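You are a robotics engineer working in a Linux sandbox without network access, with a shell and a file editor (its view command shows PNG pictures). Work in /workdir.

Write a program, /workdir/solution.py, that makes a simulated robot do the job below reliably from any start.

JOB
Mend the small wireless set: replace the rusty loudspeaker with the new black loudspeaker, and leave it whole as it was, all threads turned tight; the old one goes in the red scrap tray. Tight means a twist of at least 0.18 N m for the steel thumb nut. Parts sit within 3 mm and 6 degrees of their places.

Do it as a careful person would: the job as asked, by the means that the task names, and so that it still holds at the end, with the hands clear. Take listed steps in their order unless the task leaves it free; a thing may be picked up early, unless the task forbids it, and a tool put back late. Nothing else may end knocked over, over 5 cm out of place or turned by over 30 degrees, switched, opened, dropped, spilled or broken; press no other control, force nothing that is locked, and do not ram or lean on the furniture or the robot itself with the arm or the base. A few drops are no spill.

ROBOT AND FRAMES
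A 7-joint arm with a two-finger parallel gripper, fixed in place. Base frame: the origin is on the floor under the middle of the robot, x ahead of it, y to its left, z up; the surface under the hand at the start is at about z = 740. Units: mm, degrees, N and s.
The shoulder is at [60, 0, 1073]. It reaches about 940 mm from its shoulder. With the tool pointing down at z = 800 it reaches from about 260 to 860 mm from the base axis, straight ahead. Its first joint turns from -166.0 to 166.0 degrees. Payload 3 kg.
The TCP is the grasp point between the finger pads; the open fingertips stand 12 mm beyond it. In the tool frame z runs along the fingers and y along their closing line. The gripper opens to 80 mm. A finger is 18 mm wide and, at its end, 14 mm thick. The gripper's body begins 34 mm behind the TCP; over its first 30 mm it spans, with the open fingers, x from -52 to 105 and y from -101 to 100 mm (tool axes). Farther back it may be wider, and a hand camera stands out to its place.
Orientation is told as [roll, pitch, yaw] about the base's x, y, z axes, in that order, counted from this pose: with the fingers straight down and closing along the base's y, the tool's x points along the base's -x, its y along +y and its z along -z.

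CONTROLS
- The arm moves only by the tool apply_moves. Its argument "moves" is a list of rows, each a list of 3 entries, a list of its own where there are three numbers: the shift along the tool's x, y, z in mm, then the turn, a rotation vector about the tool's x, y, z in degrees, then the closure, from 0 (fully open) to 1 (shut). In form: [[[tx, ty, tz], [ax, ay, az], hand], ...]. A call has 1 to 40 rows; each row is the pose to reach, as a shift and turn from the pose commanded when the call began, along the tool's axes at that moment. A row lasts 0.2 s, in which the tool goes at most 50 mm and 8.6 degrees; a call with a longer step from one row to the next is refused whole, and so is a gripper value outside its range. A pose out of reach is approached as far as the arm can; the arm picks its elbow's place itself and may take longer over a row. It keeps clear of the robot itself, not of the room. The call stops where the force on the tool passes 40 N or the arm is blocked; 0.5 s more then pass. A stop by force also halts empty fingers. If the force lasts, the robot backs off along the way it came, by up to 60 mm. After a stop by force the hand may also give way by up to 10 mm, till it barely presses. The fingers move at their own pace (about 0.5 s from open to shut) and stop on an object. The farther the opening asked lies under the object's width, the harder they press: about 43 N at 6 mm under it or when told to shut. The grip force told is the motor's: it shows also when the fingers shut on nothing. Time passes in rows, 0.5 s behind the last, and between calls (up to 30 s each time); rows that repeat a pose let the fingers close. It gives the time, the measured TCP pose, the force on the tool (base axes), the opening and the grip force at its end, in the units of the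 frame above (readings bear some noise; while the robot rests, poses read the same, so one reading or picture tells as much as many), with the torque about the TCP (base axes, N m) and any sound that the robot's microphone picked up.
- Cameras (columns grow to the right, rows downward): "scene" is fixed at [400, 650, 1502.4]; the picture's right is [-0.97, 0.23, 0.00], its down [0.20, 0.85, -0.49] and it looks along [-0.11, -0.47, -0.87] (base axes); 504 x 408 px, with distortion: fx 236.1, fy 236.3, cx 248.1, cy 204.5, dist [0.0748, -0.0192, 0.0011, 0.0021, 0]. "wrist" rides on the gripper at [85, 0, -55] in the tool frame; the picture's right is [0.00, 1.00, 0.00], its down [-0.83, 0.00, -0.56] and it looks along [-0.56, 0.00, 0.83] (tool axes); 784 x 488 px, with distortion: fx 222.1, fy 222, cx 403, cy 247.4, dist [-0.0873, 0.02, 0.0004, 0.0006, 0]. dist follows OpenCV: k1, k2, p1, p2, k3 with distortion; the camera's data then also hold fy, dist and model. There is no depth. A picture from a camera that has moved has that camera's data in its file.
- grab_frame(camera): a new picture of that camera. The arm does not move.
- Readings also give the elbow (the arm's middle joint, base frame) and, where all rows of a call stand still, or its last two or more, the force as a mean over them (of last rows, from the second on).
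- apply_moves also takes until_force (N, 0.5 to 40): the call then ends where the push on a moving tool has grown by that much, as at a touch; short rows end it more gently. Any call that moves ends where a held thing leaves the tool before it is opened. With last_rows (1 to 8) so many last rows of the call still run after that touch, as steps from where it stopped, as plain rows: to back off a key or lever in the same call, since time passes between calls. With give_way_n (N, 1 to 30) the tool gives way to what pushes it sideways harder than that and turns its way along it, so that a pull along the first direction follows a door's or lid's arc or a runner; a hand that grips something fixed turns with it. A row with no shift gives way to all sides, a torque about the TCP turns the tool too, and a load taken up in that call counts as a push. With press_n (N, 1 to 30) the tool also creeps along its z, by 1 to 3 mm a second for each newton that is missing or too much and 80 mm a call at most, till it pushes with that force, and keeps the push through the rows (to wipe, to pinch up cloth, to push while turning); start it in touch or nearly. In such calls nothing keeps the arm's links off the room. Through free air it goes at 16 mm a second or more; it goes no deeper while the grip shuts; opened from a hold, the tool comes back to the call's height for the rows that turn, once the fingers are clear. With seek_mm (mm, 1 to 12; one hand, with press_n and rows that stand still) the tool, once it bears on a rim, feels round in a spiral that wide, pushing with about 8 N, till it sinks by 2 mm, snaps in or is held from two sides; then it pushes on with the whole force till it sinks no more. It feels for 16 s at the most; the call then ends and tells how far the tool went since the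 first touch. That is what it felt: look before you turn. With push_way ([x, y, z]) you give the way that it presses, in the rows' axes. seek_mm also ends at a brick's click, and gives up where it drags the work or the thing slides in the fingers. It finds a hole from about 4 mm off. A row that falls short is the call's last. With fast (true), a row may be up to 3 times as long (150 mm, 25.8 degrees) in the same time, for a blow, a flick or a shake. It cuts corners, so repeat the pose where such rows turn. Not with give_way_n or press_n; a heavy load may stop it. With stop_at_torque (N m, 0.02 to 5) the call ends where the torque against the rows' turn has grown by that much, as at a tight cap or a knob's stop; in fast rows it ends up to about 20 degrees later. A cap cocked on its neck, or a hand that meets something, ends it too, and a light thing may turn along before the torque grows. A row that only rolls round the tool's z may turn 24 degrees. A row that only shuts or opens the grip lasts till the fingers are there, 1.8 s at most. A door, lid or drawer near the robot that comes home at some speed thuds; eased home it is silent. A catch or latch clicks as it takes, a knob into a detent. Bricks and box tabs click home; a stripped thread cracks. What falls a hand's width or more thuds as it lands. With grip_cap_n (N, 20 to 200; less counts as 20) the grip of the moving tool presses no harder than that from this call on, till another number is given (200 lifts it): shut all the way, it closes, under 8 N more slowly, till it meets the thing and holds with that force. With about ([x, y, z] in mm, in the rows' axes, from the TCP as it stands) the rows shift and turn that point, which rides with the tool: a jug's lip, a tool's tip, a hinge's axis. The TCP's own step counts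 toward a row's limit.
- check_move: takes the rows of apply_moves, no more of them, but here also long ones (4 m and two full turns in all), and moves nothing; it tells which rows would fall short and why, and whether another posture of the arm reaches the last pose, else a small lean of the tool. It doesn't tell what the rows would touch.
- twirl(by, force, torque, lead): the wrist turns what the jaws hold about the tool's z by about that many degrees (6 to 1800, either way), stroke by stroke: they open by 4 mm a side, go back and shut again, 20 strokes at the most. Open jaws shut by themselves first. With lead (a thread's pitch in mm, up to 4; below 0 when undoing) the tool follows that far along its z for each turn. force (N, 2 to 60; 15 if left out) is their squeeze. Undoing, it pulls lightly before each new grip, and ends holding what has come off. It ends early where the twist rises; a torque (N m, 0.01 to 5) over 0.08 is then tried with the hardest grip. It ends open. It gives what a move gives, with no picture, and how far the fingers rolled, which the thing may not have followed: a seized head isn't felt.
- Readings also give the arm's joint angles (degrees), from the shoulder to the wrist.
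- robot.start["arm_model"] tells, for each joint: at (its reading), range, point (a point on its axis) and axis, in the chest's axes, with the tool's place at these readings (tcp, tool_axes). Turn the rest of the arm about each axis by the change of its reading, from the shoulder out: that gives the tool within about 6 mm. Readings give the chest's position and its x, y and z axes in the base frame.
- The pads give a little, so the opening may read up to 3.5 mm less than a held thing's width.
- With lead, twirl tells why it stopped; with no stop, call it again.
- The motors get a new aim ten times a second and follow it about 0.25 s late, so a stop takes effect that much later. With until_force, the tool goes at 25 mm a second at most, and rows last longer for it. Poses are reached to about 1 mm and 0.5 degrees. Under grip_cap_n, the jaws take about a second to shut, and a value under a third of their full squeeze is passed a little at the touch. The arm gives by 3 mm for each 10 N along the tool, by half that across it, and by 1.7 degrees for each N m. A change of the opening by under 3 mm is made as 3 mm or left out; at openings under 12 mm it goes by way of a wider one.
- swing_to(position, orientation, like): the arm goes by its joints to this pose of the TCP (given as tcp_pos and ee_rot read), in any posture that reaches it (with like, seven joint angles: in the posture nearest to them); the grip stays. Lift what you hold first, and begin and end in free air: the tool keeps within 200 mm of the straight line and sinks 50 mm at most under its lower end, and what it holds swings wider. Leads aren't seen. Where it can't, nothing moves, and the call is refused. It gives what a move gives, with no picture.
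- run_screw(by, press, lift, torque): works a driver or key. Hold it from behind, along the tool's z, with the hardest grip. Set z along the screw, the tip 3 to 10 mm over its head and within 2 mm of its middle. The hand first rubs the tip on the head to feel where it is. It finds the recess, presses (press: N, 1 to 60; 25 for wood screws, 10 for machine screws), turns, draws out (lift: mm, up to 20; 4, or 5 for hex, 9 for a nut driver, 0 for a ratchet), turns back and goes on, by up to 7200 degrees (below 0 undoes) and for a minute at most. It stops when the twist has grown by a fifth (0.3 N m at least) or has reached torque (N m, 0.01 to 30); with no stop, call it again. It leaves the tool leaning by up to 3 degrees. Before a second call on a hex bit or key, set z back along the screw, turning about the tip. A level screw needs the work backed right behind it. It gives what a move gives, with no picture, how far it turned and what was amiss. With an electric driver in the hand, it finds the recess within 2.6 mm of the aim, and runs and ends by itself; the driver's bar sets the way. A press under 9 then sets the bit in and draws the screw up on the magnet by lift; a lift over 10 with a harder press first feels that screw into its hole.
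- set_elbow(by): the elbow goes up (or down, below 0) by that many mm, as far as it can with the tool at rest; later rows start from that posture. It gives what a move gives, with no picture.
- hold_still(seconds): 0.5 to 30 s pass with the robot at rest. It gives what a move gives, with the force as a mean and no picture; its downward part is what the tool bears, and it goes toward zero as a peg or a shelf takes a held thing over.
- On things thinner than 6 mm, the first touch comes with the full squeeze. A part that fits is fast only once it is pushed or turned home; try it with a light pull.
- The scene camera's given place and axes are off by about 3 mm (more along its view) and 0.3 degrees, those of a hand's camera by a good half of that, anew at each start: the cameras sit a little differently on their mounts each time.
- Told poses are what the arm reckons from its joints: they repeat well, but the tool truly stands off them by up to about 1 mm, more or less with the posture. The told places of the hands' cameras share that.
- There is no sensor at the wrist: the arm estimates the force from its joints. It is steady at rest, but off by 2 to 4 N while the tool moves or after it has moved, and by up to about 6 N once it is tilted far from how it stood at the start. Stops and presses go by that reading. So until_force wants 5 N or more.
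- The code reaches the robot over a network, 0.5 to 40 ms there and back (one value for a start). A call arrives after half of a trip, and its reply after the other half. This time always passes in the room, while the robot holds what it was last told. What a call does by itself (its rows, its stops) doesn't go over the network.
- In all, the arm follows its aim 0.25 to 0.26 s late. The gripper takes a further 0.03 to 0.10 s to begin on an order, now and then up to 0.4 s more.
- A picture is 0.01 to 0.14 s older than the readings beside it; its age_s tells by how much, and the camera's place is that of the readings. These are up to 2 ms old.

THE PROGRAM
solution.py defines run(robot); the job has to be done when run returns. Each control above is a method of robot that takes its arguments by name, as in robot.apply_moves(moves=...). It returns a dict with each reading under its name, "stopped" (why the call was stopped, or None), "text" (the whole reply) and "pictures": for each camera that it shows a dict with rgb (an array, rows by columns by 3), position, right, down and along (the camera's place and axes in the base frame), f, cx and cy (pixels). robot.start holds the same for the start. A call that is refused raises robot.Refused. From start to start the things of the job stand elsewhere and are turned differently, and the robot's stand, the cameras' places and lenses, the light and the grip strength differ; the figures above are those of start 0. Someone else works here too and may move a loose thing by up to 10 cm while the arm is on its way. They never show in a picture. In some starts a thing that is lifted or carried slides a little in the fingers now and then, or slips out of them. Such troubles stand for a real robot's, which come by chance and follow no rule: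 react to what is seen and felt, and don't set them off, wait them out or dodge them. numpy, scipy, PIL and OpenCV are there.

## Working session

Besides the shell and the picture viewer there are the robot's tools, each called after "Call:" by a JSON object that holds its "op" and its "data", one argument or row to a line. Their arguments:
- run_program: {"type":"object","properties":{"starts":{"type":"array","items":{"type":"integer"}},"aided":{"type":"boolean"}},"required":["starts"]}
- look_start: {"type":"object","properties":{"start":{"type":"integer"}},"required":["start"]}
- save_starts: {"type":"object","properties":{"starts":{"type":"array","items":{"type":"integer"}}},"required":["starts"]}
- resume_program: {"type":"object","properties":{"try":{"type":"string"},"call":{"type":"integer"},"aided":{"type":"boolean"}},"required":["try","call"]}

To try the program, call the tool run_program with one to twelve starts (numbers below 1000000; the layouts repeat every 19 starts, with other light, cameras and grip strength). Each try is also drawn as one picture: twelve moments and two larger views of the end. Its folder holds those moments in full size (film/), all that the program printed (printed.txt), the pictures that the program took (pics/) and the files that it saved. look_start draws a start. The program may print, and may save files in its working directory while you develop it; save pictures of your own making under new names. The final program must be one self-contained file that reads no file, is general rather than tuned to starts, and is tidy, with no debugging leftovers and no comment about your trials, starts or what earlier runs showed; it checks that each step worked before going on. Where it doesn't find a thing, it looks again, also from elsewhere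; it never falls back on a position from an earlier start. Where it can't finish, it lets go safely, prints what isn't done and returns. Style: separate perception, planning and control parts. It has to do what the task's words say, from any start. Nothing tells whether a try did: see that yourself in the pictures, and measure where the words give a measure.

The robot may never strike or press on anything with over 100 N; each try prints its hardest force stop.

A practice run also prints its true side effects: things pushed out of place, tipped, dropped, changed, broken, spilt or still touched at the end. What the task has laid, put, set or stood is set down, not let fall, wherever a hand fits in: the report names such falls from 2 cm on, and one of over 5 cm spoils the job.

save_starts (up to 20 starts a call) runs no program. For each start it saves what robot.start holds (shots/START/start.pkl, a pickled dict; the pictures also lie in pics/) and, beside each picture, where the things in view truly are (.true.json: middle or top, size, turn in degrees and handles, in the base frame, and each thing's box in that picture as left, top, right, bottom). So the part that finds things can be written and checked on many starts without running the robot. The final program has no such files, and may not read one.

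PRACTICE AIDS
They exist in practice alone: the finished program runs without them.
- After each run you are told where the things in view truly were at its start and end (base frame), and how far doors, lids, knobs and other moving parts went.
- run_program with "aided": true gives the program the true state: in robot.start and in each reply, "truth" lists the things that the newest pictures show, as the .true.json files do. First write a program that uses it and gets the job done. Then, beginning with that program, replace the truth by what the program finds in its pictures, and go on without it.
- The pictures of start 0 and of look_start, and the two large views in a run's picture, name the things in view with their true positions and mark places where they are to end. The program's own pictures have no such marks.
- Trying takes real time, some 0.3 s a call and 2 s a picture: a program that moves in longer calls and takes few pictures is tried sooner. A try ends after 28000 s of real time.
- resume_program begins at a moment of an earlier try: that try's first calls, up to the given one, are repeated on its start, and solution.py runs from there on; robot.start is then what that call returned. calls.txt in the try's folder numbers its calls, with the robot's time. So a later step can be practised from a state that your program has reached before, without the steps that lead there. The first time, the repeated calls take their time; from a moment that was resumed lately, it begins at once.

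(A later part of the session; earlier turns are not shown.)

```bash
cd /workdir && ls && wc -l src/* && cat build.sh && cat src/a_geometry.py src/b_shapes.py
```

```text
__pycache__
build.sh
dev.py
ed.py
fit.py
geo.py
lib0.py
mont.py
old
pics
runs
shots
solution.py
src
start0
t1.py
t2.py
t3.py
t4.py
v
   156 src/a_geometry.py
   311 src/b_shapes.py
   568 src/c_vision.py
   325 src/d_planning.py
   171 src/e_control.py
   535 src/f_job.py
    75 src/z_dev.py
  2141 total
#!/bin/bash
cd /workdir; if [ "$1" = final ]; then cat src/[a-f]_*.py > solution.py; else cat src/[a-f]_*.py src/z_dev.py > solution.py; fi; python3 -m py_compile solution.py && wc -l solution.py
"""Replace the loudspeaker of the small wireless set.

The set is taken apart (two thumb nuts, back cover, shelf, two clamps), the
parts are parked on free table, the loudspeakers are swapped and everything is
put back in reverse order.  Units are mm, degrees and N; poses are 4 x 4
matrices in the base frame.

Sections: geometry, shapes, the scene, perception, planning, control, the job.
"""
from functools import cached_property, lru_cache

import cv2
import numpy as np
from scipy.spatial import ConvexHull
from scipy.spatial.transform import Rotation


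# =============================================================================
# Geometry
# =============================================================================

UP = np.array([0.0, 0.0, 1.0])
FINGERS_DOWN = np.diag([-1.0, 1.0, -1.0, 1.0])


def frame(position=(0, 0, 0), yaw=0.0, pitch=0.0, roll=0.0):
    pose = np.eye(4)
    pose[:3, :3] = Rotation.from_euler("xyz", [roll, pitch, yaw], degrees=True).as_matrix()
    pose[:3, 3] = position
    return pose


def tool_frame(position, yaw, pitch=0.0, roll=0.0):
    return frame(position, yaw, pitch, roll) @ FINGERS_DOWN


def inverse(pose):
    result = np.eye(4)
    result[:3, :3] = pose[:3, :3].T
    result[:3, 3] = -pose[:3, :3].T @ pose[:3, 3]
    return result


def carry(pose, points):
    """Points given in the frame `pose`, expressed in its parent frame."""
    return np.asarray(points, float) @ pose[:3, :3].T + pose[:3, 3]


def shifted(pose, offset):
    result = pose.copy()
    result[:3, 3] += offset
    return result


def raised(pose, height):
    return shifted(pose, UP * height)


def motion(twist):
    """The pose reached by a shift and a rotation vector."""
    pose = np.eye(4)
    pose[:3, :3] = Rotation.from_rotvec(twist[3:], degrees=True).as_matrix()
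    pose[:3, 3] = twist[:3]
    return pose


def moved(pose, twist, pivot):
    """The pose after a motion told in the frame `pivot`."""
    return pivot @ motion(twist) @ inverse(pivot) @ pose


def turned(pose, angle):
    """The pose turned about the vertical through its origin."""
    return moved(pose, (0, 0, 0, 0, 0, angle), frame(pose[:3, 3]))


def leaning(tool, angle):
    """The tool pose with its pitch raised by the angle."""
    return tool @ motion((0, 0, 0, 0, angle, 0))


def twist_of(pose):
    return np.r_[pose[:3, 3], Rotation.from_matrix(pose[:3, :3]).as_rotvec(degrees=True)]


def wrap(angle, period=360.0):
    return (angle + period / 2) % period - period / 2


def heading(vector):
    return float(np.degrees(np.arctan2(vector[1], vector[0])))


def direction(angle):
    return np.array([np.cos(np.radians(angle)), np.sin(np.radians(angle)), 0.0])


def yaw_of(pose):
    return heading(pose[:3, 0])


def tool_angles(pose):
    """Yaw, pitch and roll of a tool pose."""
    return Rotation.from_matrix((pose @ FINGERS_DOWN)[:3, :3]).as_euler("xyz", degrees=True)[::-1]


def tilt_of(pose):
    return float(np.degrees(np.arccos(np.clip(pose[2, 2], -1, 1))))


def gap(first, second):
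    """Horizontal distance between two poses."""
    return float(np.linalg.norm(first[:2, 3] - second[:2, 3]))


def ramp(value, zero, one):
    return np.clip((value - zero) / (one - zero), 0, 1)


def unit(vectors):
    return vectors / np.maximum(np.linalg.norm(vectors, axis=-1, keepdims=True), 1e-9)


class Solid:
    """A convex body."""

    def __init__(self, points):
        points = np.asarray(points, float)
        hull = ConvexHull(points)
        self.corners = points[hull.vertices]
        self.planes = np.unique(hull.equations.round(4), axis=0)

    @classmethod
    def box(cls, xs, ys, zs):
        return cls([(x, y, z) for x in xs for y in ys for z in zs])

    @classmethod
    def round(cls, *levels, at=(0, 0)):
        """A body of revolution through the (radius, z) pairs."""
        return cls([radius * direction(angle) + (*at, z)
                    for radius, z in levels for angle in range(0, 360, 18)])

    def distance(self, points):
        """A lower bound of the distance to each point, negative inside."""
        return (points @ self.planes[:, :3].T + self.planes[:, 3]).max(axis=-1)

    def hides(self, eye, points, grow):
        """Whether the body, grown by `grow`, stands between the eye and each point."""
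        near = self.planes[:, :3] @ eye + self.planes[:, 3] - grow
        far = points @ self.planes[:, :3].T + self.planes[:, 3] - grow
        cut = near / np.where(near == far, 1e-9, near - far)
        enter = np.where((near > 0) & (far <= 0), cut, 0).max(axis=1)
        leave = np.where((near <= 0) & (far > 0), cut, 1).min(axis=1)
        return (enter < leave) & ~((near > 0) & (far > 0)).any(axis=1)


# =============================================================================
# Shapes: the parts of the set and the hand
# =============================================================================

TABLE = 740.0                # height of the bench top
STUD_U = 72.0                # the two studs stand at +-STUD_U along the cabinet
THREAD = 6.0                 # a nut comes off after rising this far, one mm a turn
SLOT_PITCH = 15.0            # of the slots in the back cover
STUD_TOP, RIM_TOP, TRAY_FLOOR = 116.0, 101.0, 4.0      # these and the seats are heights over the table
SEATS = {"speaker": 10.0, "clamp": 14.0, "shelf": 62.0, "cover": 96.0, "nut": 100.0}


class Shape:
    """A thing's solids, the edges that show in a picture and spots of known colour.

    The origin is in the middle of its foot.  `inside` tells whether the inside of
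    an outline is brighter (+1) or darker (-1) than the outside; 0 is unknown.
    """

    def __init__(self, name, symmetry=360.0, tilts=(0,)):
        self.name = name
        self.tilts = tilts              # the attitudes in which it can come to rest
        self.symmetry = symmetry        # turn after which it looks the same; 0 if round
        self.solids = []
        self.edges = np.empty((0, 10))  # point, tangent, way to the brighter side, spacing
        self.flanks = []                # side outlines of round bodies: foot, top, radius
        self.spots = []                 # colour name, point

    def line(self, start, end, inside=0, spacing=4.0):
        start, end = np.array(start, float), np.array(end, float)
        length = np.linalg.norm(end - start)
        count = max(1, round(length / spacing))
        tangent = (end - start) / length
        rows = [np.r_[start + (end - start) * (k + 0.5) / count, tangent,
                      inside * np.cross(UP, tangent), length / count] for k in range(count)]
        self.edges = np.vstack([self.edges, rows])

    def ring(self, radius, z, at=(0, 0), inside=0, arc=(0, 360)):
        sweep = arc[1] - arc[0]
        count = max(2, round(np.clip(radius * 2.5, 20, 80) * sweep / 360))
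        angles = arc[0] + sweep * (np.arange(count) + 0.5) / count
        rows = [np.r_[radius * direction(a) + (*at, z), direction(a + 90), -inside * direction(a),
                      radius * np.radians(sweep) / count] for a in angles]
        self.edges = np.vstack([self.edges, rows])

    def rectangle(self, half_x, half_y, z, at=(0, 0), inside=0, margin=1.5, spacing=4.0):
        """The four sides, ending `margin` short of the corners."""
        corners = np.array([(half_x, -half_y, z), (half_x, half_y, z),
                            (-half_x, half_y, z), (-half_x, -half_y, z)]) + (*at, 0)
        for start, end in zip(corners, np.roll(corners, -1, axis=0)):
            inset = unit(end - start) * margin
            self.line(start + inset, end - inset, inside, spacing)

    def cylinder(self, radius, foot, top, at=(0, 0), flanks=True):
        self.solids.append(Solid.round((radius, foot), (radius, top), at=at))
        if flanks:
            self.flanks.append((np.array([*at, foot]), np.array([*at, top]), radius))

    def paint(self, colour, points):
        self.spots += [(colour, np.array(point, float)) for point in points]

    def outline(self, eye):
        """The edge rows that the thing itself does not hide from the eye."""
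        rows = [self.edges]
        for foot, top, radius in self.flanks:
            length = np.linalg.norm(top - foot)
            axis = (top - foot) / length
            toward = (eye - foot) - axis * ((eye - foot) @ axis)
            share = radius / np.linalg.norm(toward)
            if share < 0.8:
                toward = unit(toward)
                count = max(2, round(length / 2.5))
                for side in (-1, 1):
                    out = share * toward + side * np.sqrt(1 - share ** 2) * np.cross(axis, toward)
                    rows.append([np.r_[foot + axis * along + radius * out, axis, 0, 0, 0, length / count]
                                 for along in np.linspace(1, length - 1, count)])
        rows = np.vstack(rows)
        return rows[~self.hides(eye, rows[:, :3], -0.3)]

    def hides(self, eye, points, grow):
        hidden = np.zeros(len(points), bool)
        for solid in self.solids:
            hidden |= solid.hides(eye, points, grow)
        return hidden

    def distance(self, points):
        return np.min([solid.distance(points) for solid in self.solids], axis=0)

    @cached_property
    def corners(self):
        return np.vstack([solid.corners for solid in self.solids])

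    @cached_property
    def cloud(self):
        """Points that fill the solids, for collision tests."""
        points = [self.corners]
        for solid in self.solids:
            axes = [np.linspace(low, high, max(3, int((high - low) / 8) + 2))
                    for low, high in zip(solid.corners.min(axis=0), solid.corners.max(axis=0))]
            lattice = np.stack(np.meshgrid(*axes), axis=-1).reshape(-1, 3)
            points.append(lattice[np.abs(solid.distance(lattice) + 4) < 4.1])
        return np.vstack(points)

    @cached_property
    def extent(self):
        return float(np.linalg.norm(self.corners, axis=1).max())

    def resting(self, tilt):
        """The pose in which it lies on a level surface at height 0, tipped by `tilt`."""
        pose = frame(pitch=tilt)
        return raised(pose, -carry(pose, self.corners)[:, 2].min())


def around(radius, z, count=8):
    return [radius * direction(360 * k / count) + UP * z for k in range(count)]


def grid(xs, ys, z):
    return [(x, y, z) for x in xs for y in ys]


def cabinet_shape(closed):
    """The cabinet; the inner edge of its rim shows clearly only while the cover is off."""
    shape = Shape("cabinet", symmetry=180)
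    outer_u, outer_v, corner, inner_u, inner_v = 124.5, 89.5, 18.5, 115.0, 80.0
    shape.rectangle(outer_u, outer_v, RIM_TOP, margin=corner, spacing=5)
    if not closed:
        shape.rectangle(inner_u, inner_v, RIM_TOP, margin=4, spacing=5)
    for side in (-1, 1):
        shape.solids += [Solid.box((side * inner_u, side * outer_u), (-inner_v, inner_v), (0, RIM_TOP)),
                         Solid.box((-inner_u, inner_u), (side * inner_v, side * outer_v), (0, RIM_TOP))]
        shape.cylinder(3.0, 10, STUD_TOP, at=(side * STUD_U, 0), flanks=False)
    for angle in (0, 90, 180, 270):
        sign = np.sign(direction(angle + 45)[:2])
        shape.ring(corner, RIM_TOP, at=sign * (outer_u - corner, outer_v - corner), arc=(angle, angle + 90))
        shape.solids.append(Solid.box(sign[0] * np.array([104, 115]), sign[1] * np.array([69, 80]), (10, 96)))
    return shape


def cover_shape():
    shape = Shape("cover", symmetry=180)
    shape.solids.append(Solid.box((-113.5, 113.5), (-78.5, 78.5), (0, 4)))
    shape.cylinder(11.0, 4, 23, flanks=False)
    for u in np.arange(-6, 7) * SLOT_PITCH:
        for v in (-48, 48):
            shape.rectangle(2.5, 18, 4, at=(u, v), inside=-1, margin=1.5, spacing=8)
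    return shape


def nut_shape():
    shape = Shape("nut", symmetry=0, tilts=(0, 48, 90, 180))
    shape.cylinder(13.0, 6, 15)
    shape.cylinder(7.5, 0, 6, flanks=False)
    for radius, z in ((13.0, 15), (13.0, 6), (7.5, 0), (3.2, 0), (3.2, 15)):
        shape.ring(radius, z)
    shape.paint("grey", around(8, 15) + around(5.5, 0))
    return shape


def clamp_shape():
    shape = Shape("clamp", symmetry=0, tilts=(0, 104))
    shape.cylinder(19.0, 0, 4, flanks=False)
    shape.cylinder(8.0, 4, 48)
    for radius, z in ((19.0, 4), (19.0, 0), (8.0, 48), (3.5, 0), (3.5, 48)):
        shape.ring(radius, z)
    shape.paint("grey", around(14, 4) + around(14, 0) + around(6, 48, 4) + around(8, 20, 6) + around(8, 36, 6))
    return shape


def shelf_shape():
    """The plate with its handle, the battery pack, the module and two spacers."""
    shape = Shape("shelf")
    plate = 5.6
    shape.solids += [Solid.box((-92, 92), (-64, 64), (0, plate)),
                     Solid.box((-28, 28), (-5, 5), (plate, 30)),
                     Solid.box((-40, 40), (-63, -23), (plate, 24)),
                     Solid.box((-33, 33), (24, 61), (plate, 22))]
    shape.rectangle(92, 63.9, plate)
    for side in (-1, 1):
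        at = (side * STUD_U, 0)
        shape.cylinder(8.5, plate, 33.9, at=at)
        shape.ring(8.5, 33.9, at=at)
        shape.ring(8.5, plate, at=at, inside=-1)
        shape.ring(3.8, 33.9, at=at, inside=-1)
    shape.paint("blue", grid((-28, -14, 0, 14, 28), (-52, -34), 24))
    shape.paint("red", grid((-22, -11, 0, 11, 22), (34, 51), 22))
    return shape


def speaker_shape(colour):
    shape = Shape("speaker", symmetry=0)
    shape.cylinder(60.0, 0, 4, flanks=False)
    shape.solids.append(Solid.round((50, 4), (22, 30)))
    shape.cylinder(26.0, 30, 48, flanks=False)
    shape.ring(60.0, 4)
    shape.ring(26.0, 48)
    shape.ring(18.0, 48, inside=1)
    shape.paint(colour, around(56, 4, 12) + around(22, 48))
    return shape


def tray_shape():
    shape = Shape("tray", symmetry=90)
    for side in (-1, 1):
        shape.solids += [Solid.box((side * 75, side * 78), (-75, 75), (0, 28.5)),
                         Solid.box((-75, 75), (side * 75, side * 78), (0, 28.5))]
    for z in (0, 28.5):
        shape.rectangle(78, 78, z, margin=14)
    shape.paint("red", grid((-66, -33, 0, 33, 66), (-66, 66), TRAY_FLOOR) + grid((-66, 66), (-33, 0, 33), TRAY_FLOOR))
    return shape


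@lru_cache(maxsize=None)
def hand_shape(width):
    """The hand in the tool frame, with the fingers `width` apart."""
    shape = Shape("hand")
    fingertip = ((9, 0, 14.5, 12), (9, 0, 14.5, -6))
    finger = ((9, 3, 15, -6), (12, 10, 26.5, -24), (12, 0, 26.5, -34))
    palm = ((16, 95, -33.6), (18.3, 99, -37), (19.5, 103, -44), (31.6, 103, -100))
    for side in (-1, 1):
        for levels in (fingertip, finger):
            shape.solids.append(Solid([(x, side * (width / 2 + y), z) for half, inner, outer, z in levels
                                       for x in (-half, half) for y in (inner, outer)]))
    shape.solids += [Solid([(i * x, j * y, z) for x, y, z in palm for i in (-1, 1) for j in (-1, 1)]),
                     Solid.box((-52, -20), (-17, 17), (-83, -44))]
    return shape


def camera_shape():
    """The hand camera and the wrist in the tool frame; neither shows in the camera's pictures."""
    shape = Shape("camera")
    shape.solids += [Solid([(x, y, z) for x, z in ((90, -47), (70, -60), (107, -70), (89, -82)) for y in (-17, 17)]),
                     Solid([(x, y, z) for x, z in ((20, -92), (20, -106), (80, -62), (80, -76)) for y in (-7, 7)]),
                     Solid.round((48, -100), (50, -150)),
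                     Solid.round((50, -150), (80, -180), (80, -280))]
    return shape


CABINET, CLOSED_CABINET = cabinet_shape(closed=False), cabinet_shape(closed=True)
COVER, NUT, CLAMP, SHELF = cover_shape(), nut_shape(), clamp_shape(), shelf_shape()
OLD_SPEAKER, NEW_SPEAKER = speaker_shape("rust"), speaker_shape("grey")
TRAY, CAMERA = tray_shape(), camera_shape()


# =============================================================================
# The scene: what is where
# =============================================================================

class Trouble(Exception):
    """A step has not worked."""


class Dropped(Trouble):
    """The held part has left the fingers."""


class Part:
    """A loose thing.  `seat` is its proper pose in the cabinet's frame."""

    def __init__(self, name, shape, pose, seat=None):
        self.name, self.shape, self.pose, self.seat = name, shape, pose, seat
        self.kind = shape.name
        self.seated = seat is not None
        self.astray = False       # it was let go or has fallen, and may lie in any way
        self.in_hand = None       # its pose in the tool frame while it is held

    @property
    def toppled(self):
        return len(self.shape.tilts) > 1 and tilt_of(self.pose) > 20


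class Scene:
    def __init__(self):
        self.parts = []
        self.cabinet = self.cover = self.tray = self.bench = None

    @property
    def held(self):
        return next((part for part in self.parts if part.in_hand is not None), None)

    def add(self, name, shape, pose):
        self.parts.append(Part(name, shape, pose))
        return self.parts[-1]

    def add_seated(self, name, shape, along=0.0):
        seat = frame((along, 0, SEATS[shape.name]))
        self.parts.append(Part(name, shape, self.cabinet.pose @ seat, seat))
        return self.parts[-1]

    def seat_of(self, part):
        return self.cabinet.pose @ part.seat

    def place_cabinet(self, pose):
        """Set the cabinet's pose; what sits in it goes along."""
        self.cabinet.pose = frame((*pose[:2, 3], TABLE), yaw_of(pose))
        for part in self.parts:
            if part.seated:
                part.pose = self.seat_of(part)

    def over_cabinet(self, pose):
        return bool(np.all(np.abs(carry(inverse(self.cabinet.pose), pose[:3, 3])[:2]) < (124, 89)))

    def in_tray(self, speaker):
        offset = carry(inverse(self.tray.pose), speaker.pose[:3, 3])
        return np.abs(offset[:2]).max() < 19 and offset[2] < TRAY_FLOOR + 5 and tilt_of(speaker.pose) < 6

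    def things(self, *skipped):
        """(shape, pose) of all that lies about."""
        return [(part.shape, part.pose) for part in self.parts if part not in skipped and part.in_hand is None]
```

```bash
cd /workdir && cat src/d_planning.py src/e_control.py
```

```text
# =============================================================================
# Planning
# =============================================================================

class Kinematics:
    """Joint angles for tool poses, with the elbow as nearly straight up as can be."""

    LEAST_BEND, EASY_BEND = 42.0, 60.0      # of the elbow; a stretched arm feels and moves less well
    FREE = [0, 1, 3, 4, 5, 6]

    def __init__(self, start):
        model = start["arm_model"]
        self.points = np.array(model["point"]) + start["chest position"]
        self.axes = unit(np.array(model["axis"]))
        self.at, self.limits = np.array(model["at"]), np.array(model["range"])
        self.tool = tool_frame(start["tcp_pos"], *start["ee_rot"][::-1])
        self.foot = self.points[0] * (1, 1, 0)

    def polar(self, position):
        """Distance and bearing from the first joint's axis."""
        offset = (position - self.foot)[:2]
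        return float(np.linalg.norm(offset)), heading(offset)

    def place(self, radius, bearing, height):
        return self.foot + radius * direction(bearing) + UP * height

    def twist(self, tool, near=None):
        """The tool's turn against the arm's plane, which is roughly the last joint's angle."""
        near = self.limits[6].mean() if near is None else near
        return near + wrap(self.polar(tool[:3, 3])[1] - tool_angles(tool)[0] - near)

    def _chain(self, joints):
        turn, shift, points, axes = np.eye(3), np.zeros(3), [], []
        for point, axis, angle in zip(self.points, self.axes, np.radians(joints - self.at)):
            points.append(turn @ point + shift)
            axes.append(turn @ axis)
            turn = turn @ cv2.Rodrigues(axis * angle)[0]
            shift = points[-1] - turn @ point
        return turn @ self.tool[:3, :3], turn @ self.tool[:3, 3] + shift, np.array(points), np.array(axes)

    def posture(self, tool):
        """The joint angles that reach the pose with some room to spare, or None."""
        middle, half_range = self.limits.mean(axis=1), np.ptp(self.limits, axis=1) / 2
        for swivel in (0, -20, 20):
            joints = self._solve(tool, swivel)
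            if joints is None:
                return None
            joints = middle + wrap(joints - middle)
            if np.all(np.abs(joints - middle) < half_range - 7):
                return joints
        return None

    def _solve(self, tool, swivel):
        joints = np.array([self.polar(tool[:3, 3])[1], 25, swivel, 90, 0, 65, self.twist(tool)], float)
        for _ in range(25):
            turn, position, points, axes = self._chain(joints)
            error = np.r_[tool[:3, 3] - position, 300 * cv2.Rodrigues(tool[:3, :3] @ turn.T)[0].ravel()]
            if np.linalg.norm(error) < 0.3:
                return joints if joints[3] > self.LEAST_BEND else None
            slopes = np.c_[np.cross(axes, position - points), 300 * axes][self.FREE]
            step = np.degrees(np.linalg.solve(slopes @ slopes.T + 20 * np.eye(6), slopes @ error))
            joints[self.FREE] += step * min(1, 25 / np.abs(step).max())
        return None

    def strain(self, tool):
        """How awkward the pose is for the arm; infinite if it is out of reach."""
        joints = self.posture(tool)
        if joints is None:
            return np.inf
        return 0.6 * max(self.EASY_BEND - joints[3], 0) + 0.15 * abs(joints[2])

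    def drawn_in(self, tool):
        """The pose, brought toward the robot as far as needed to be in easy reach."""
        inward = -direction(self.polar(tool[:3, 3])[1])
        for distance in range(0, 400, 10):
            if self.strain(shifted(tool, inward * distance)) < 7:
                return shifted(tool, inward * distance)
        raise Trouble("a viewpoint is out of reach")


class Grip:
    """How a kind of part is held: TCP height over its foot, finger opening, width when shut."""

    def __init__(self, height, opening, width):
        self.height, self.opening, self.width = height, opening, width


GRIPS = {"nut": Grip(14.5, 44, 25.0), "cover": Grip(19.0, 44, 21.0), "shelf": Grip(22.0, 20, 9.5),
         "clamp": Grip(45.0, 28, 14.5), "speaker": Grip(49.0, 72, 51.0)}
CLAMP_PITCH, CLAMP_ROLL, CLAMP_BITE = 24.0, 13.5, 10.5
SPEAKER_YAWS = (60, 120, 240, 300)              # tool yaws at which the hand fits into the cabinet
PINCH_HEIGHTS = {"nut": 10.5, "clamp": 38.0}    # where a toppled part is held, along its axis
LANDINGS = {"nut": (0, 8, 16, 48, 90, 104), "clamp": (0, 10, 20, 30, 104)}      # tilts from which it settles


def clamp_grip(pose, yaw, roll=0.0):
    """The tool pose that holds the top of a clamp's tube and leans away from the stud above it.

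    Returns the pose and the middle of the gripped length.
    """
    pivot = carry(pose, (0, 0, 48 - CLAMP_BITE / 2))
    in_tool = np.array([2.5, 0, 12]) + tool_frame((0, 0, 0), 0, CLAMP_PITCH)[2, :3] * CLAMP_BITE / 2
    tool = tool_frame((0, 0, 0), yaw, CLAMP_PITCH, roll)
    return shifted(tool, pivot - carry(tool, in_tool)), pivot


def lowest(shape, pose):
    return float(carry(pose, shape.corners)[:, 2].min())


def headroom(tool, part, pose):
    """How far the hand stays over the surface on which the part rests at `pose`."""
    return min(lowest(hand_shape(GRIPS[part.kind].opening), tool), lowest(CAMERA, tool) - 2) - lowest(part.shape, pose)


class Placing:
    """A way to put the held part down: its pose at rest, and by how much the hand leans out of true to get there."""

    def __init__(self, pose, lean=0.0):
        self.pose, self.lean = pose, lean

    def tool(self, part):
        """The tool's pose when the part first touches."""
        tool = leaning(self.pose @ inverse(part.in_hand), self.lean)
        return raised(tool, self.pose[2, 3] - lowest(part.shape, tool @ part.in_hand))


class Planner:
    """Chooses grips and places.  Its methods return None where there is no way."""

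    def __init__(self, scene, kinematics):
        self.scene, self.kinematics = scene, kinematics

    def clearance(self, tool, width, *skipped):
        """The room between the hand and everything else but the table."""
        clouds = [carry(pose, shape.cloud) for shape, pose in self.scene.things(*skipped)
                  if gap(pose, tool) < shape.extent + 150 + 250 * np.hypot(*tool[:2, 2])]
        points = carry(inverse(tool), np.vstack(clouds + [self.scene.bench.clutter]))
        points = points[(np.abs(points[:, :2]).max(axis=1) < 140) & (np.abs(points[:, 2] + 130) < 175)]
        if not len(points):
            return 30.0
        return min(30.0, hand_shape(width).distance(points).min(), CAMERA.distance(points).min())

    def choose(self, options, part, now, skipped=(), least=1.0):
        """The best choice among (penalty, tool poses, choice) options whose poses are in reach and clear."""
        kinematics = self.kinematics
        best, cheapest = None, np.inf
        for penalty, tools, choice in sorted(options, key=lambda option: option[0]):
            twists = np.array([kinematics.twist(tool) for tool in (now, *tools)])
            cost = penalty + 0.1 * np.maximum(np.abs(twists[1:] + 45) - 110, 0).sum() + 0.02 * np.abs(np.diff(twists)).sum()
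            if cost >= cheapest:
                continue
            room = min(self.clearance(tool, GRIPS[part.kind].opening, part, *skipped) for tool in tools)
            cost += 20 - min(room, 20)
            if room >= least and cost < cheapest:
                cost += max(kinematics.strain(raised(tool, lift)) for tool in tools for lift in (0, 90))
                if cost < cheapest:
                    best, cheapest = choice, cost
        return best

    def _choose_grip(self, grips, part, now, **options):
        return self.choose([(penalty, [tool], tool) for penalty, tool in grips], part, now, **options)

    # ---- grips --------------------------------------------------------------

    def _upright_grips(self, part):
        """(penalty, tool pose) for the ways to hold a part from straight above."""
        if part.kind == "clamp":
            return [(0, clamp_grip(part.pose, yaw)[0]) for yaw in range(0, 360, 15)]
        if part.kind == "shelf":
            turns = [(0, 0), (0, 180)]
        elif part.kind == "cover":
            turns = [(0.5 * abs(off), side + off) for side in (90, 270) for off in (0, -20, 20, -45, 45)]
        else:
            turns = [(0, yaw_of(self.scene.cabinet.pose) - yaw_of(part.pose) + turn) for turn in range(0, 360, 15)]
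        return [(penalty, part.pose @ tool_frame(UP * GRIPS[part.kind].height, turn)) for penalty, turn in turns]

    def _speaker_grips(self, pose):
        position = carry(pose, UP * GRIPS["speaker"].height)
        return [tool_frame(position, yaw_of(self.scene.cabinet.pose) + turn, 2.0) for turn in SPEAKER_YAWS]

    def _pinches(self, part):
        """(penalty, tool pose) for holding a small part across its axis; best are those that let it be set upright."""
        point = carry(part.pose, UP * PINCH_HEIGHTS[part.kind])
        way = heading(part.pose[:3, 2])
        yaws = (way, way + 180) if 10 < tilt_of(part.pose) < 170 else range(0, 360, 45)
        for pitch in range(-24, 61, 4):
            for across, along in ((x, z) for x in (-5, -2.5, 0, 2.5, 5) for z in (1, 4, 6, 8)):
                for yaw in yaws:
                    tool = tool_frame(point, yaw, pitch) @ motion((-across, 0, -along, 0, 0, 0))
                    if headroom(tool, part, part.pose) > 1.0:
                        lean = self._lean(part, inverse(tool) @ part.pose, 2.0)
                        if lean is not None:
                            yield abs(lean) + 2 * max(abs(across), along - 3) + 0.05 * abs(pitch), tool

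    @staticmethod
    def _lean(part, in_hand, room):
        """The least lean out of true at which the hand can set a part down without touching the bench."""
        axis = in_hand[:3, 2]
        pitch = np.degrees(np.arctan2(axis[0], -axis[2]))        # of the tool when the part is upright
        for tilt in LANDINGS.get(part.kind, (0,)):
            for side in (np.sign(pitch), -np.sign(pitch)):
                tool = leaning(inverse(in_hand), -side * tilt)
                if tool[2, 2] < -0.4 and headroom(tool, part, tool @ in_hand) > room:
                    return -side * tilt
        return None

    def grip_on_seat(self, part, now):
        """The grip for a part that sits in the cabinet."""
        scene = self.scene
        if part.kind == "nut":
            position = carry(part.pose, UP * GRIPS["nut"].height)
            grips = [(0, tool_frame(position, self.kinematics.polar(position)[1] + 45))]
        elif part.kind == "clamp":
            outward = yaw_of(scene.cabinet.pose) + (0 if part.seat[0, 3] > 0 else 180)
            grips = [(2 * abs(swing - 125), clamp_grip(part.pose, outward - side * swing, side * CLAMP_ROLL)[0])
                     for side in (-1, 1) for swing in (125, 121, 129)]
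        elif part.kind == "speaker":
            grips = [(0, tool) for tool in self._speaker_grips(part.pose)]
        else:
            grips = self._upright_grips(part)
        stack = [other for other in scene.parts if other.seated] + [scene.cabinet]
        return self._choose_grip(grips, part, now, skipped=stack)

    def any_grip(self, part, now):
        """A grip by which to carry a part off, however it lies."""
        if part.seated:
            return self.grip_on_seat(part, now)
        tool = None if part.toppled else self._choose_grip(self._upright_grips(part), part, now)
        if tool is None and part.kind in PINCH_HEIGHTS:
            tool = self._choose_grip(self._pinches(part), part, now, least=0.5)
        return tool

    def grip_for_fitting(self, part, now):
        """A grip on a part on the bench that also suits its seat."""
        if part.toppled or self.scene.over_cabinet(part.pose):
            return None
        seat = self.scene.seat_of(part)
        to_seat = seat @ inverse(part.pose)
        if part.kind == "speaker":
            grips = [(0, inverse(to_seat) @ tool) for tool in self._speaker_grips(seat)]
        else:
            grips = self._upright_grips(part)
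        if part.kind in ("nut", "clamp"):
            return self._choose_grip(grips, part, now)
        clear = [(penalty, [tool, to_seat @ tool], tool) for penalty, tool in grips
                 if self.clearance(tool, GRIPS[part.kind].opening, part) > 1]
        return self.choose(clear, part, now, least=-2.0)

    # ---- places -------------------------------------------------------------

    def way_to_seat(self, part, now):
        """By how much the held part is to be turned on its seat, and how near to the seat the hand can bring it."""
        seat = self.scene.seat_of(part)
        small = part.kind in ("nut", "clamp")
        for height in range(0, 40 if small else 10, 2):
            options = [(0, [raised(turned(seat, turn), height) @ inverse(part.in_hand)], (turn, height))
                       for turn in (range(0, 360, 5) if small else (0,))]
            choice = self.choose(options, part, now, least=1.0 if small else -2.0)
            if choice:
                return choice
        return None

    def place_in_tray(self, part, now):
        """Where the tray is far off, the hand leans outward to reach it."""
        tray = self.scene.tray.pose
        outward = self.kinematics.polar(tray[:3, 3])[1]
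        held_yaw = tool_angles(inverse(part.in_hand))[0]
        ways = [(turn, 0, shift) for turn in range(0, 360, 15) for shift in (0, 8)]
        ways += [way for lean in range(6, 37, 3) for way in ((0, -lean, 8), (180, lean, 8))]
        options = []
        for turn, lean, shift in ways:
            pose = frame(tray[:3, 3] + UP * TRAY_FLOOR - direction(outward) * shift, outward + turn - held_yaw)
            options.append((abs(lean) + 0.3 * shift, [leaning(pose @ inverse(part.in_hand), lean)], Placing(pose, lean)))
        return self.choose(options, part, now)

    def parking_place(self, part, now, avoid=()):
        """A place on bare bench for the held part that leaves room for the larger parts still to come."""
        scene, bench = self.scene, self.scene.bench
        lean = self._lean(part, part.in_hand, 0.5)
        if lean is None:
            return None
        free = bench.bare.copy()
        for shape, pose in [*scene.things(), *avoid]:
            free &= ~bench.footprint(shape, pose, 15)
        if scene.cover.seated:
            for shape in (COVER, SHELF):
                if shape.extent > part.shape.extent:
                    for pose in self._spots(shape, free)[:1]:
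                        free &= ~bench.footprint(shape, pose, 10)
        spots = self._spots(part.shape, free)
        for least in (12.0, 4.0):
            for pose in spots:
                placings = [Placing(turned(pose, turn), lean) for turn in range(0, 360, 180 if part.shape.symmetry else 15)]
                choice = self.choose([(0, [placing.tool(part)], placing) for placing in placings], part, now, least=least)
                if choice:
                    return choice
        return None

    def _spots(self, shape, free):
        """Poses within the free cells, the best first."""
        bench = self.scene.bench

        def distances(cells):
            return cv2.distanceTransform(cells.astype(np.uint8), cv2.DIST_L2, 5) * bench.CELL

        radius = np.linalg.norm((bench.points - self.kinematics.foot)[..., :2], axis=-1)
        to_cabinet = distances(~bench.footprint(CABINET, self.scene.cabinet.pose))
        small = shape.extent < 100
        cost = (0.1 if small else -0.01) * to_cabinet + 0.5 * np.maximum(130 - to_cabinet, 0)
        cost += 0.2 * np.maximum(radius - 650, 0) + 60 * cv2.blur(bench.mat.astype(np.float32), (21, 21))
        room = distances(free)
        middle, size = len(bench.AXIS) // 2, int(shape.extent / bench.CELL) + 2
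        window = slice(middle - size, middle + size + 1)
        spots = []
        for yaw in bench.facing + np.arange(0, 180, 15 if shape.symmetry else 180):
            margin = cv2.erode(room, bench.footprint(shape, frame(yaw=yaw))[window, window].astype(np.uint8))
            total = np.where((margin > 8) & (radius > 330) & (radius < 740),
                             cost + 1.5 * np.maximum((45 if small else 25) - margin, 0), np.inf)[::2, ::2]
            for index in np.argsort(total, axis=None)[:1200:6]:
                if np.isfinite(total.flat[index]):
                    spots.append((total.flat[index], *bench.points[::2, ::2].reshape(-1, 3)[index], yaw))
        return [frame(spot[1:4], spot[4]) for spot in sorted(spots)[:300]]


# =============================================================================
# Control
# =============================================================================

def fractions(rows):
    """Shares of a move after each row, for a move worth `rows` full rows that starts and ends gently."""
    if rows <= 1:
        return np.ones(1)
    ends = [0.35, 0.7] if rows > 3 else [0.5]
    speeds = np.array(ends + [1.0] * max(0, int(np.ceil(rows - 2 * sum(ends)))) + ends[::-1])
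    return np.cumsum(speeds) / speeds.sum()


def straight(start, end, step=40.0, turn=8.0):
    twist = twist_of(inverse(start) @ end)
    rows = max(np.linalg.norm(twist[:3]) / step, np.linalg.norm(twist[3:]) / turn)
    return [start @ motion(twist * share) for share in fractions(rows)]


class Arm:
    """Moves the tool to poses given in the base frame."""

    FULL_GRIP = 200
    CLEAR = TABLE + STUD_TOP + 30       # things are carried with their foot at this height

    def __init__(self, robot, kinematics):
        self.robot, self.kinematics = robot, kinematics
        self.reading = robot.start
        self.aim = self.pose            # the pose last commanded
        self.closure = 0.0
        self.holding = None             # the finger width that shows the held part is still there

    @property
    def pose(self):
        return tool_frame(self.reading["tcp_pos"], *self.reading["ee_rot"][::-1])

    @property
    def width(self):
        return self.reading["grip_width"]

    def _take_reading(self, reply):
        """Keep the reply; tells whether the call was stopped."""
        self.reading = reply
        if reply["stopped"]:
            self.aim = self.pose
        if self.holding and self.width < self.holding - 5:
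            self.holding = None
            raise Dropped("the part has left the fingers")
        return bool(reply["stopped"])

    def follow(self, poses, **options):
        """Go through the poses, one a row; tells whether the last one was reached without a stop."""
        while poses:
            twists = [twist_of(inverse(self.aim) @ pose) for pose in poses[:40]]
            count = next((k for k, twist in enumerate(twists) if np.linalg.norm(twist[3:]) > 170), len(twists))
            rows = [[twist[:3].tolist(), twist[3:].tolist(), self.closure] for twist in twists[:count]]
            self.aim, poses = poses[count - 1], poses[count:]
            if self._take_reading(self.robot.apply_moves(moves=rows, **options)):
                return False
        return True

    def move(self, target, step=30.0):
        """A move through free air."""
        self._insist(self.follow(straight(self.aim, target, step) + [target]), target)

    def _insist(self, finished, target):
        if not finished or np.linalg.norm(self.pose[:3, 3] - target[:3, 3]) > 8:
            self.aim = self.pose
            raise Trouble("the arm was stopped on its way")

    def feel(self, target, force, step=2.0, **options):
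        """A move that ends at a touch; tells whether there was one."""
        return not self.follow(straight(self.aim, target, step, turn=3.0), until_force=force, **options)

    def settle(self, target, hop=8.0, within=0.3):
        """Come down exactly to the target, making up for the joints' friction by small hops."""
        self.move(raised(target, hop))
        for attempt in range(3):
            if attempt:
                self.aim = self.pose
                self.follow(straight(self.aim, raised(target, hop), 10))
            else:
                self.aim = self.pose
            self.follow(straight(self.aim, target, 10))
            if gap(self.pose, target) < within:
                break
        self.aim = raised(target, self.pose[2, 3] - target[2, 3])

    def travel(self, target, hanging=12.0):
        """Up, across and down to the target, with something `hanging` that far under the TCP."""
        start = self.aim
        if gap(start, target) < 25 and np.linalg.norm(twist_of(inverse(start) @ target)[3:]) < 10:
            return self.move(target, 40)
        height = self.CLEAR + hanging + (0 if self.holding else 45)
        first, last = (raised(pose, max(0, height - pose[2, 3])) for pose in (start, target))
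        if self.kinematics.posture(last) is None:
            last = self.kinematics.drawn_in(last)
        poses = straight(start, first) if first[2, 3] > start[2, 3] + 1 else []
        if not self.holding:
            self._insist(self.follow(poses), first)
            poses = []
        if self.holding or not self._swing(last):
            poses += self._arc(first, last)
        if np.linalg.norm(last[:3, 3] - target[:3, 3]) > 1:
            poses += straight(last, target)
        if poses:
            self._insist(self.follow(poses + [target]), target)

    def _swing(self, target):
        """Go by the joints, which also sets the elbow upright again; tells whether there was a way."""
        try:
            reply = self.robot.swing_to(position=target[:3, 3].tolist(), orientation=tool_angles(target)[::-1].tolist(),
                                        like=self.kinematics.posture(target).tolist())
        except self.robot.Refused:
            return False
        self.aim = target
        self._insist(not self._take_reading(reply), target)
        return True

    def _arc(self, start, end):
        """A path round the robot's base on which the last joint stays within its range."""
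        postures = self.reading["joint angles"], self.kinematics.posture(end)
        ends = np.array([[*self.kinematics.polar(pose[:3, 3]), pose[2, 3], self.kinematics.twist(pose, joints[6]),
                          *tool_angles(pose)[1:]] for pose, joints in zip((start, end), postures)])

        def between(share):
            radius, bearing, height, twist, pitch, roll = ends[0] + share * (ends[1] - ends[0])
            return tool_frame(self.kinematics.place(radius, bearing, height), bearing - twist, pitch, roll)

        samples = [between(share) for share in np.linspace(0, 1, 21)]
        steps = np.array([twist_of(inverse(a) @ b) for a, b in zip(samples, samples[1:])])
        rows = 20 * max(np.linalg.norm(steps[:, :3], axis=1).max() / 44, np.linalg.norm(steps[:, 3:], axis=1).max() / 8.2)
        return [between(share) for share in fractions(rows)]

    def open(self, width):
        self.holding = None
        if abs(self.closure - (1 - width / 80)) > 1e-3:
            self.closure = 1 - width / 80
            self.follow([self.aim])

    def shut(self, expected, force=FULL_GRIP):
        """Shut the fingers; tells whether they hold something of the expected width."""
        self.closure = 1.0
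        self.follow([self.aim], grip_cap_n=force)
        if self.width > expected + 2.5:
            self.follow([self.aim] * 3)
        self.holding = expected if abs(self.width - expected) < 2.5 else None
        return self.holding is not None

    def roll(self, angle, advance=0.0, step=24.0, **options):
        """Turn about the tool's z while advancing along it; returns the angle turned and whether it was stopped."""
        count = max(1, int(np.ceil(abs(angle) / step)))
        rows = [[[0, 0, advance * k / count], [0, 0, angle * k / count], self.closure] for k in range(1, count + 1)]
        before = self.reading["joint angles"][6]
        self.aim = self.aim @ motion((0, 0, advance, 0, 0, angle))
        stopped = self._take_reading(self.robot.apply_moves(moves=rows, **options))
        return (self.reading["joint angles"][6] - before if stopped else angle), stopped

    def roll_room(self):
        """How far the tool may roll backward and forward."""
        return self.kinematics.limits[6] + (16, -16) - self.reading["joint angles"][6]

    def tighten(self, torque):
        """Turn the nut between the fingers up to the torque; tells whether it was reached."""
        self.holding = None
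        reply = self.robot.twirl(by=200, force=30, torque=torque, lead=1)
        self.reading, self.closure = reply, 1 - reply["grip_width"] / 80
        self.aim = self.pose
        return "torque asked" in (reply["stopped"] or "")
```

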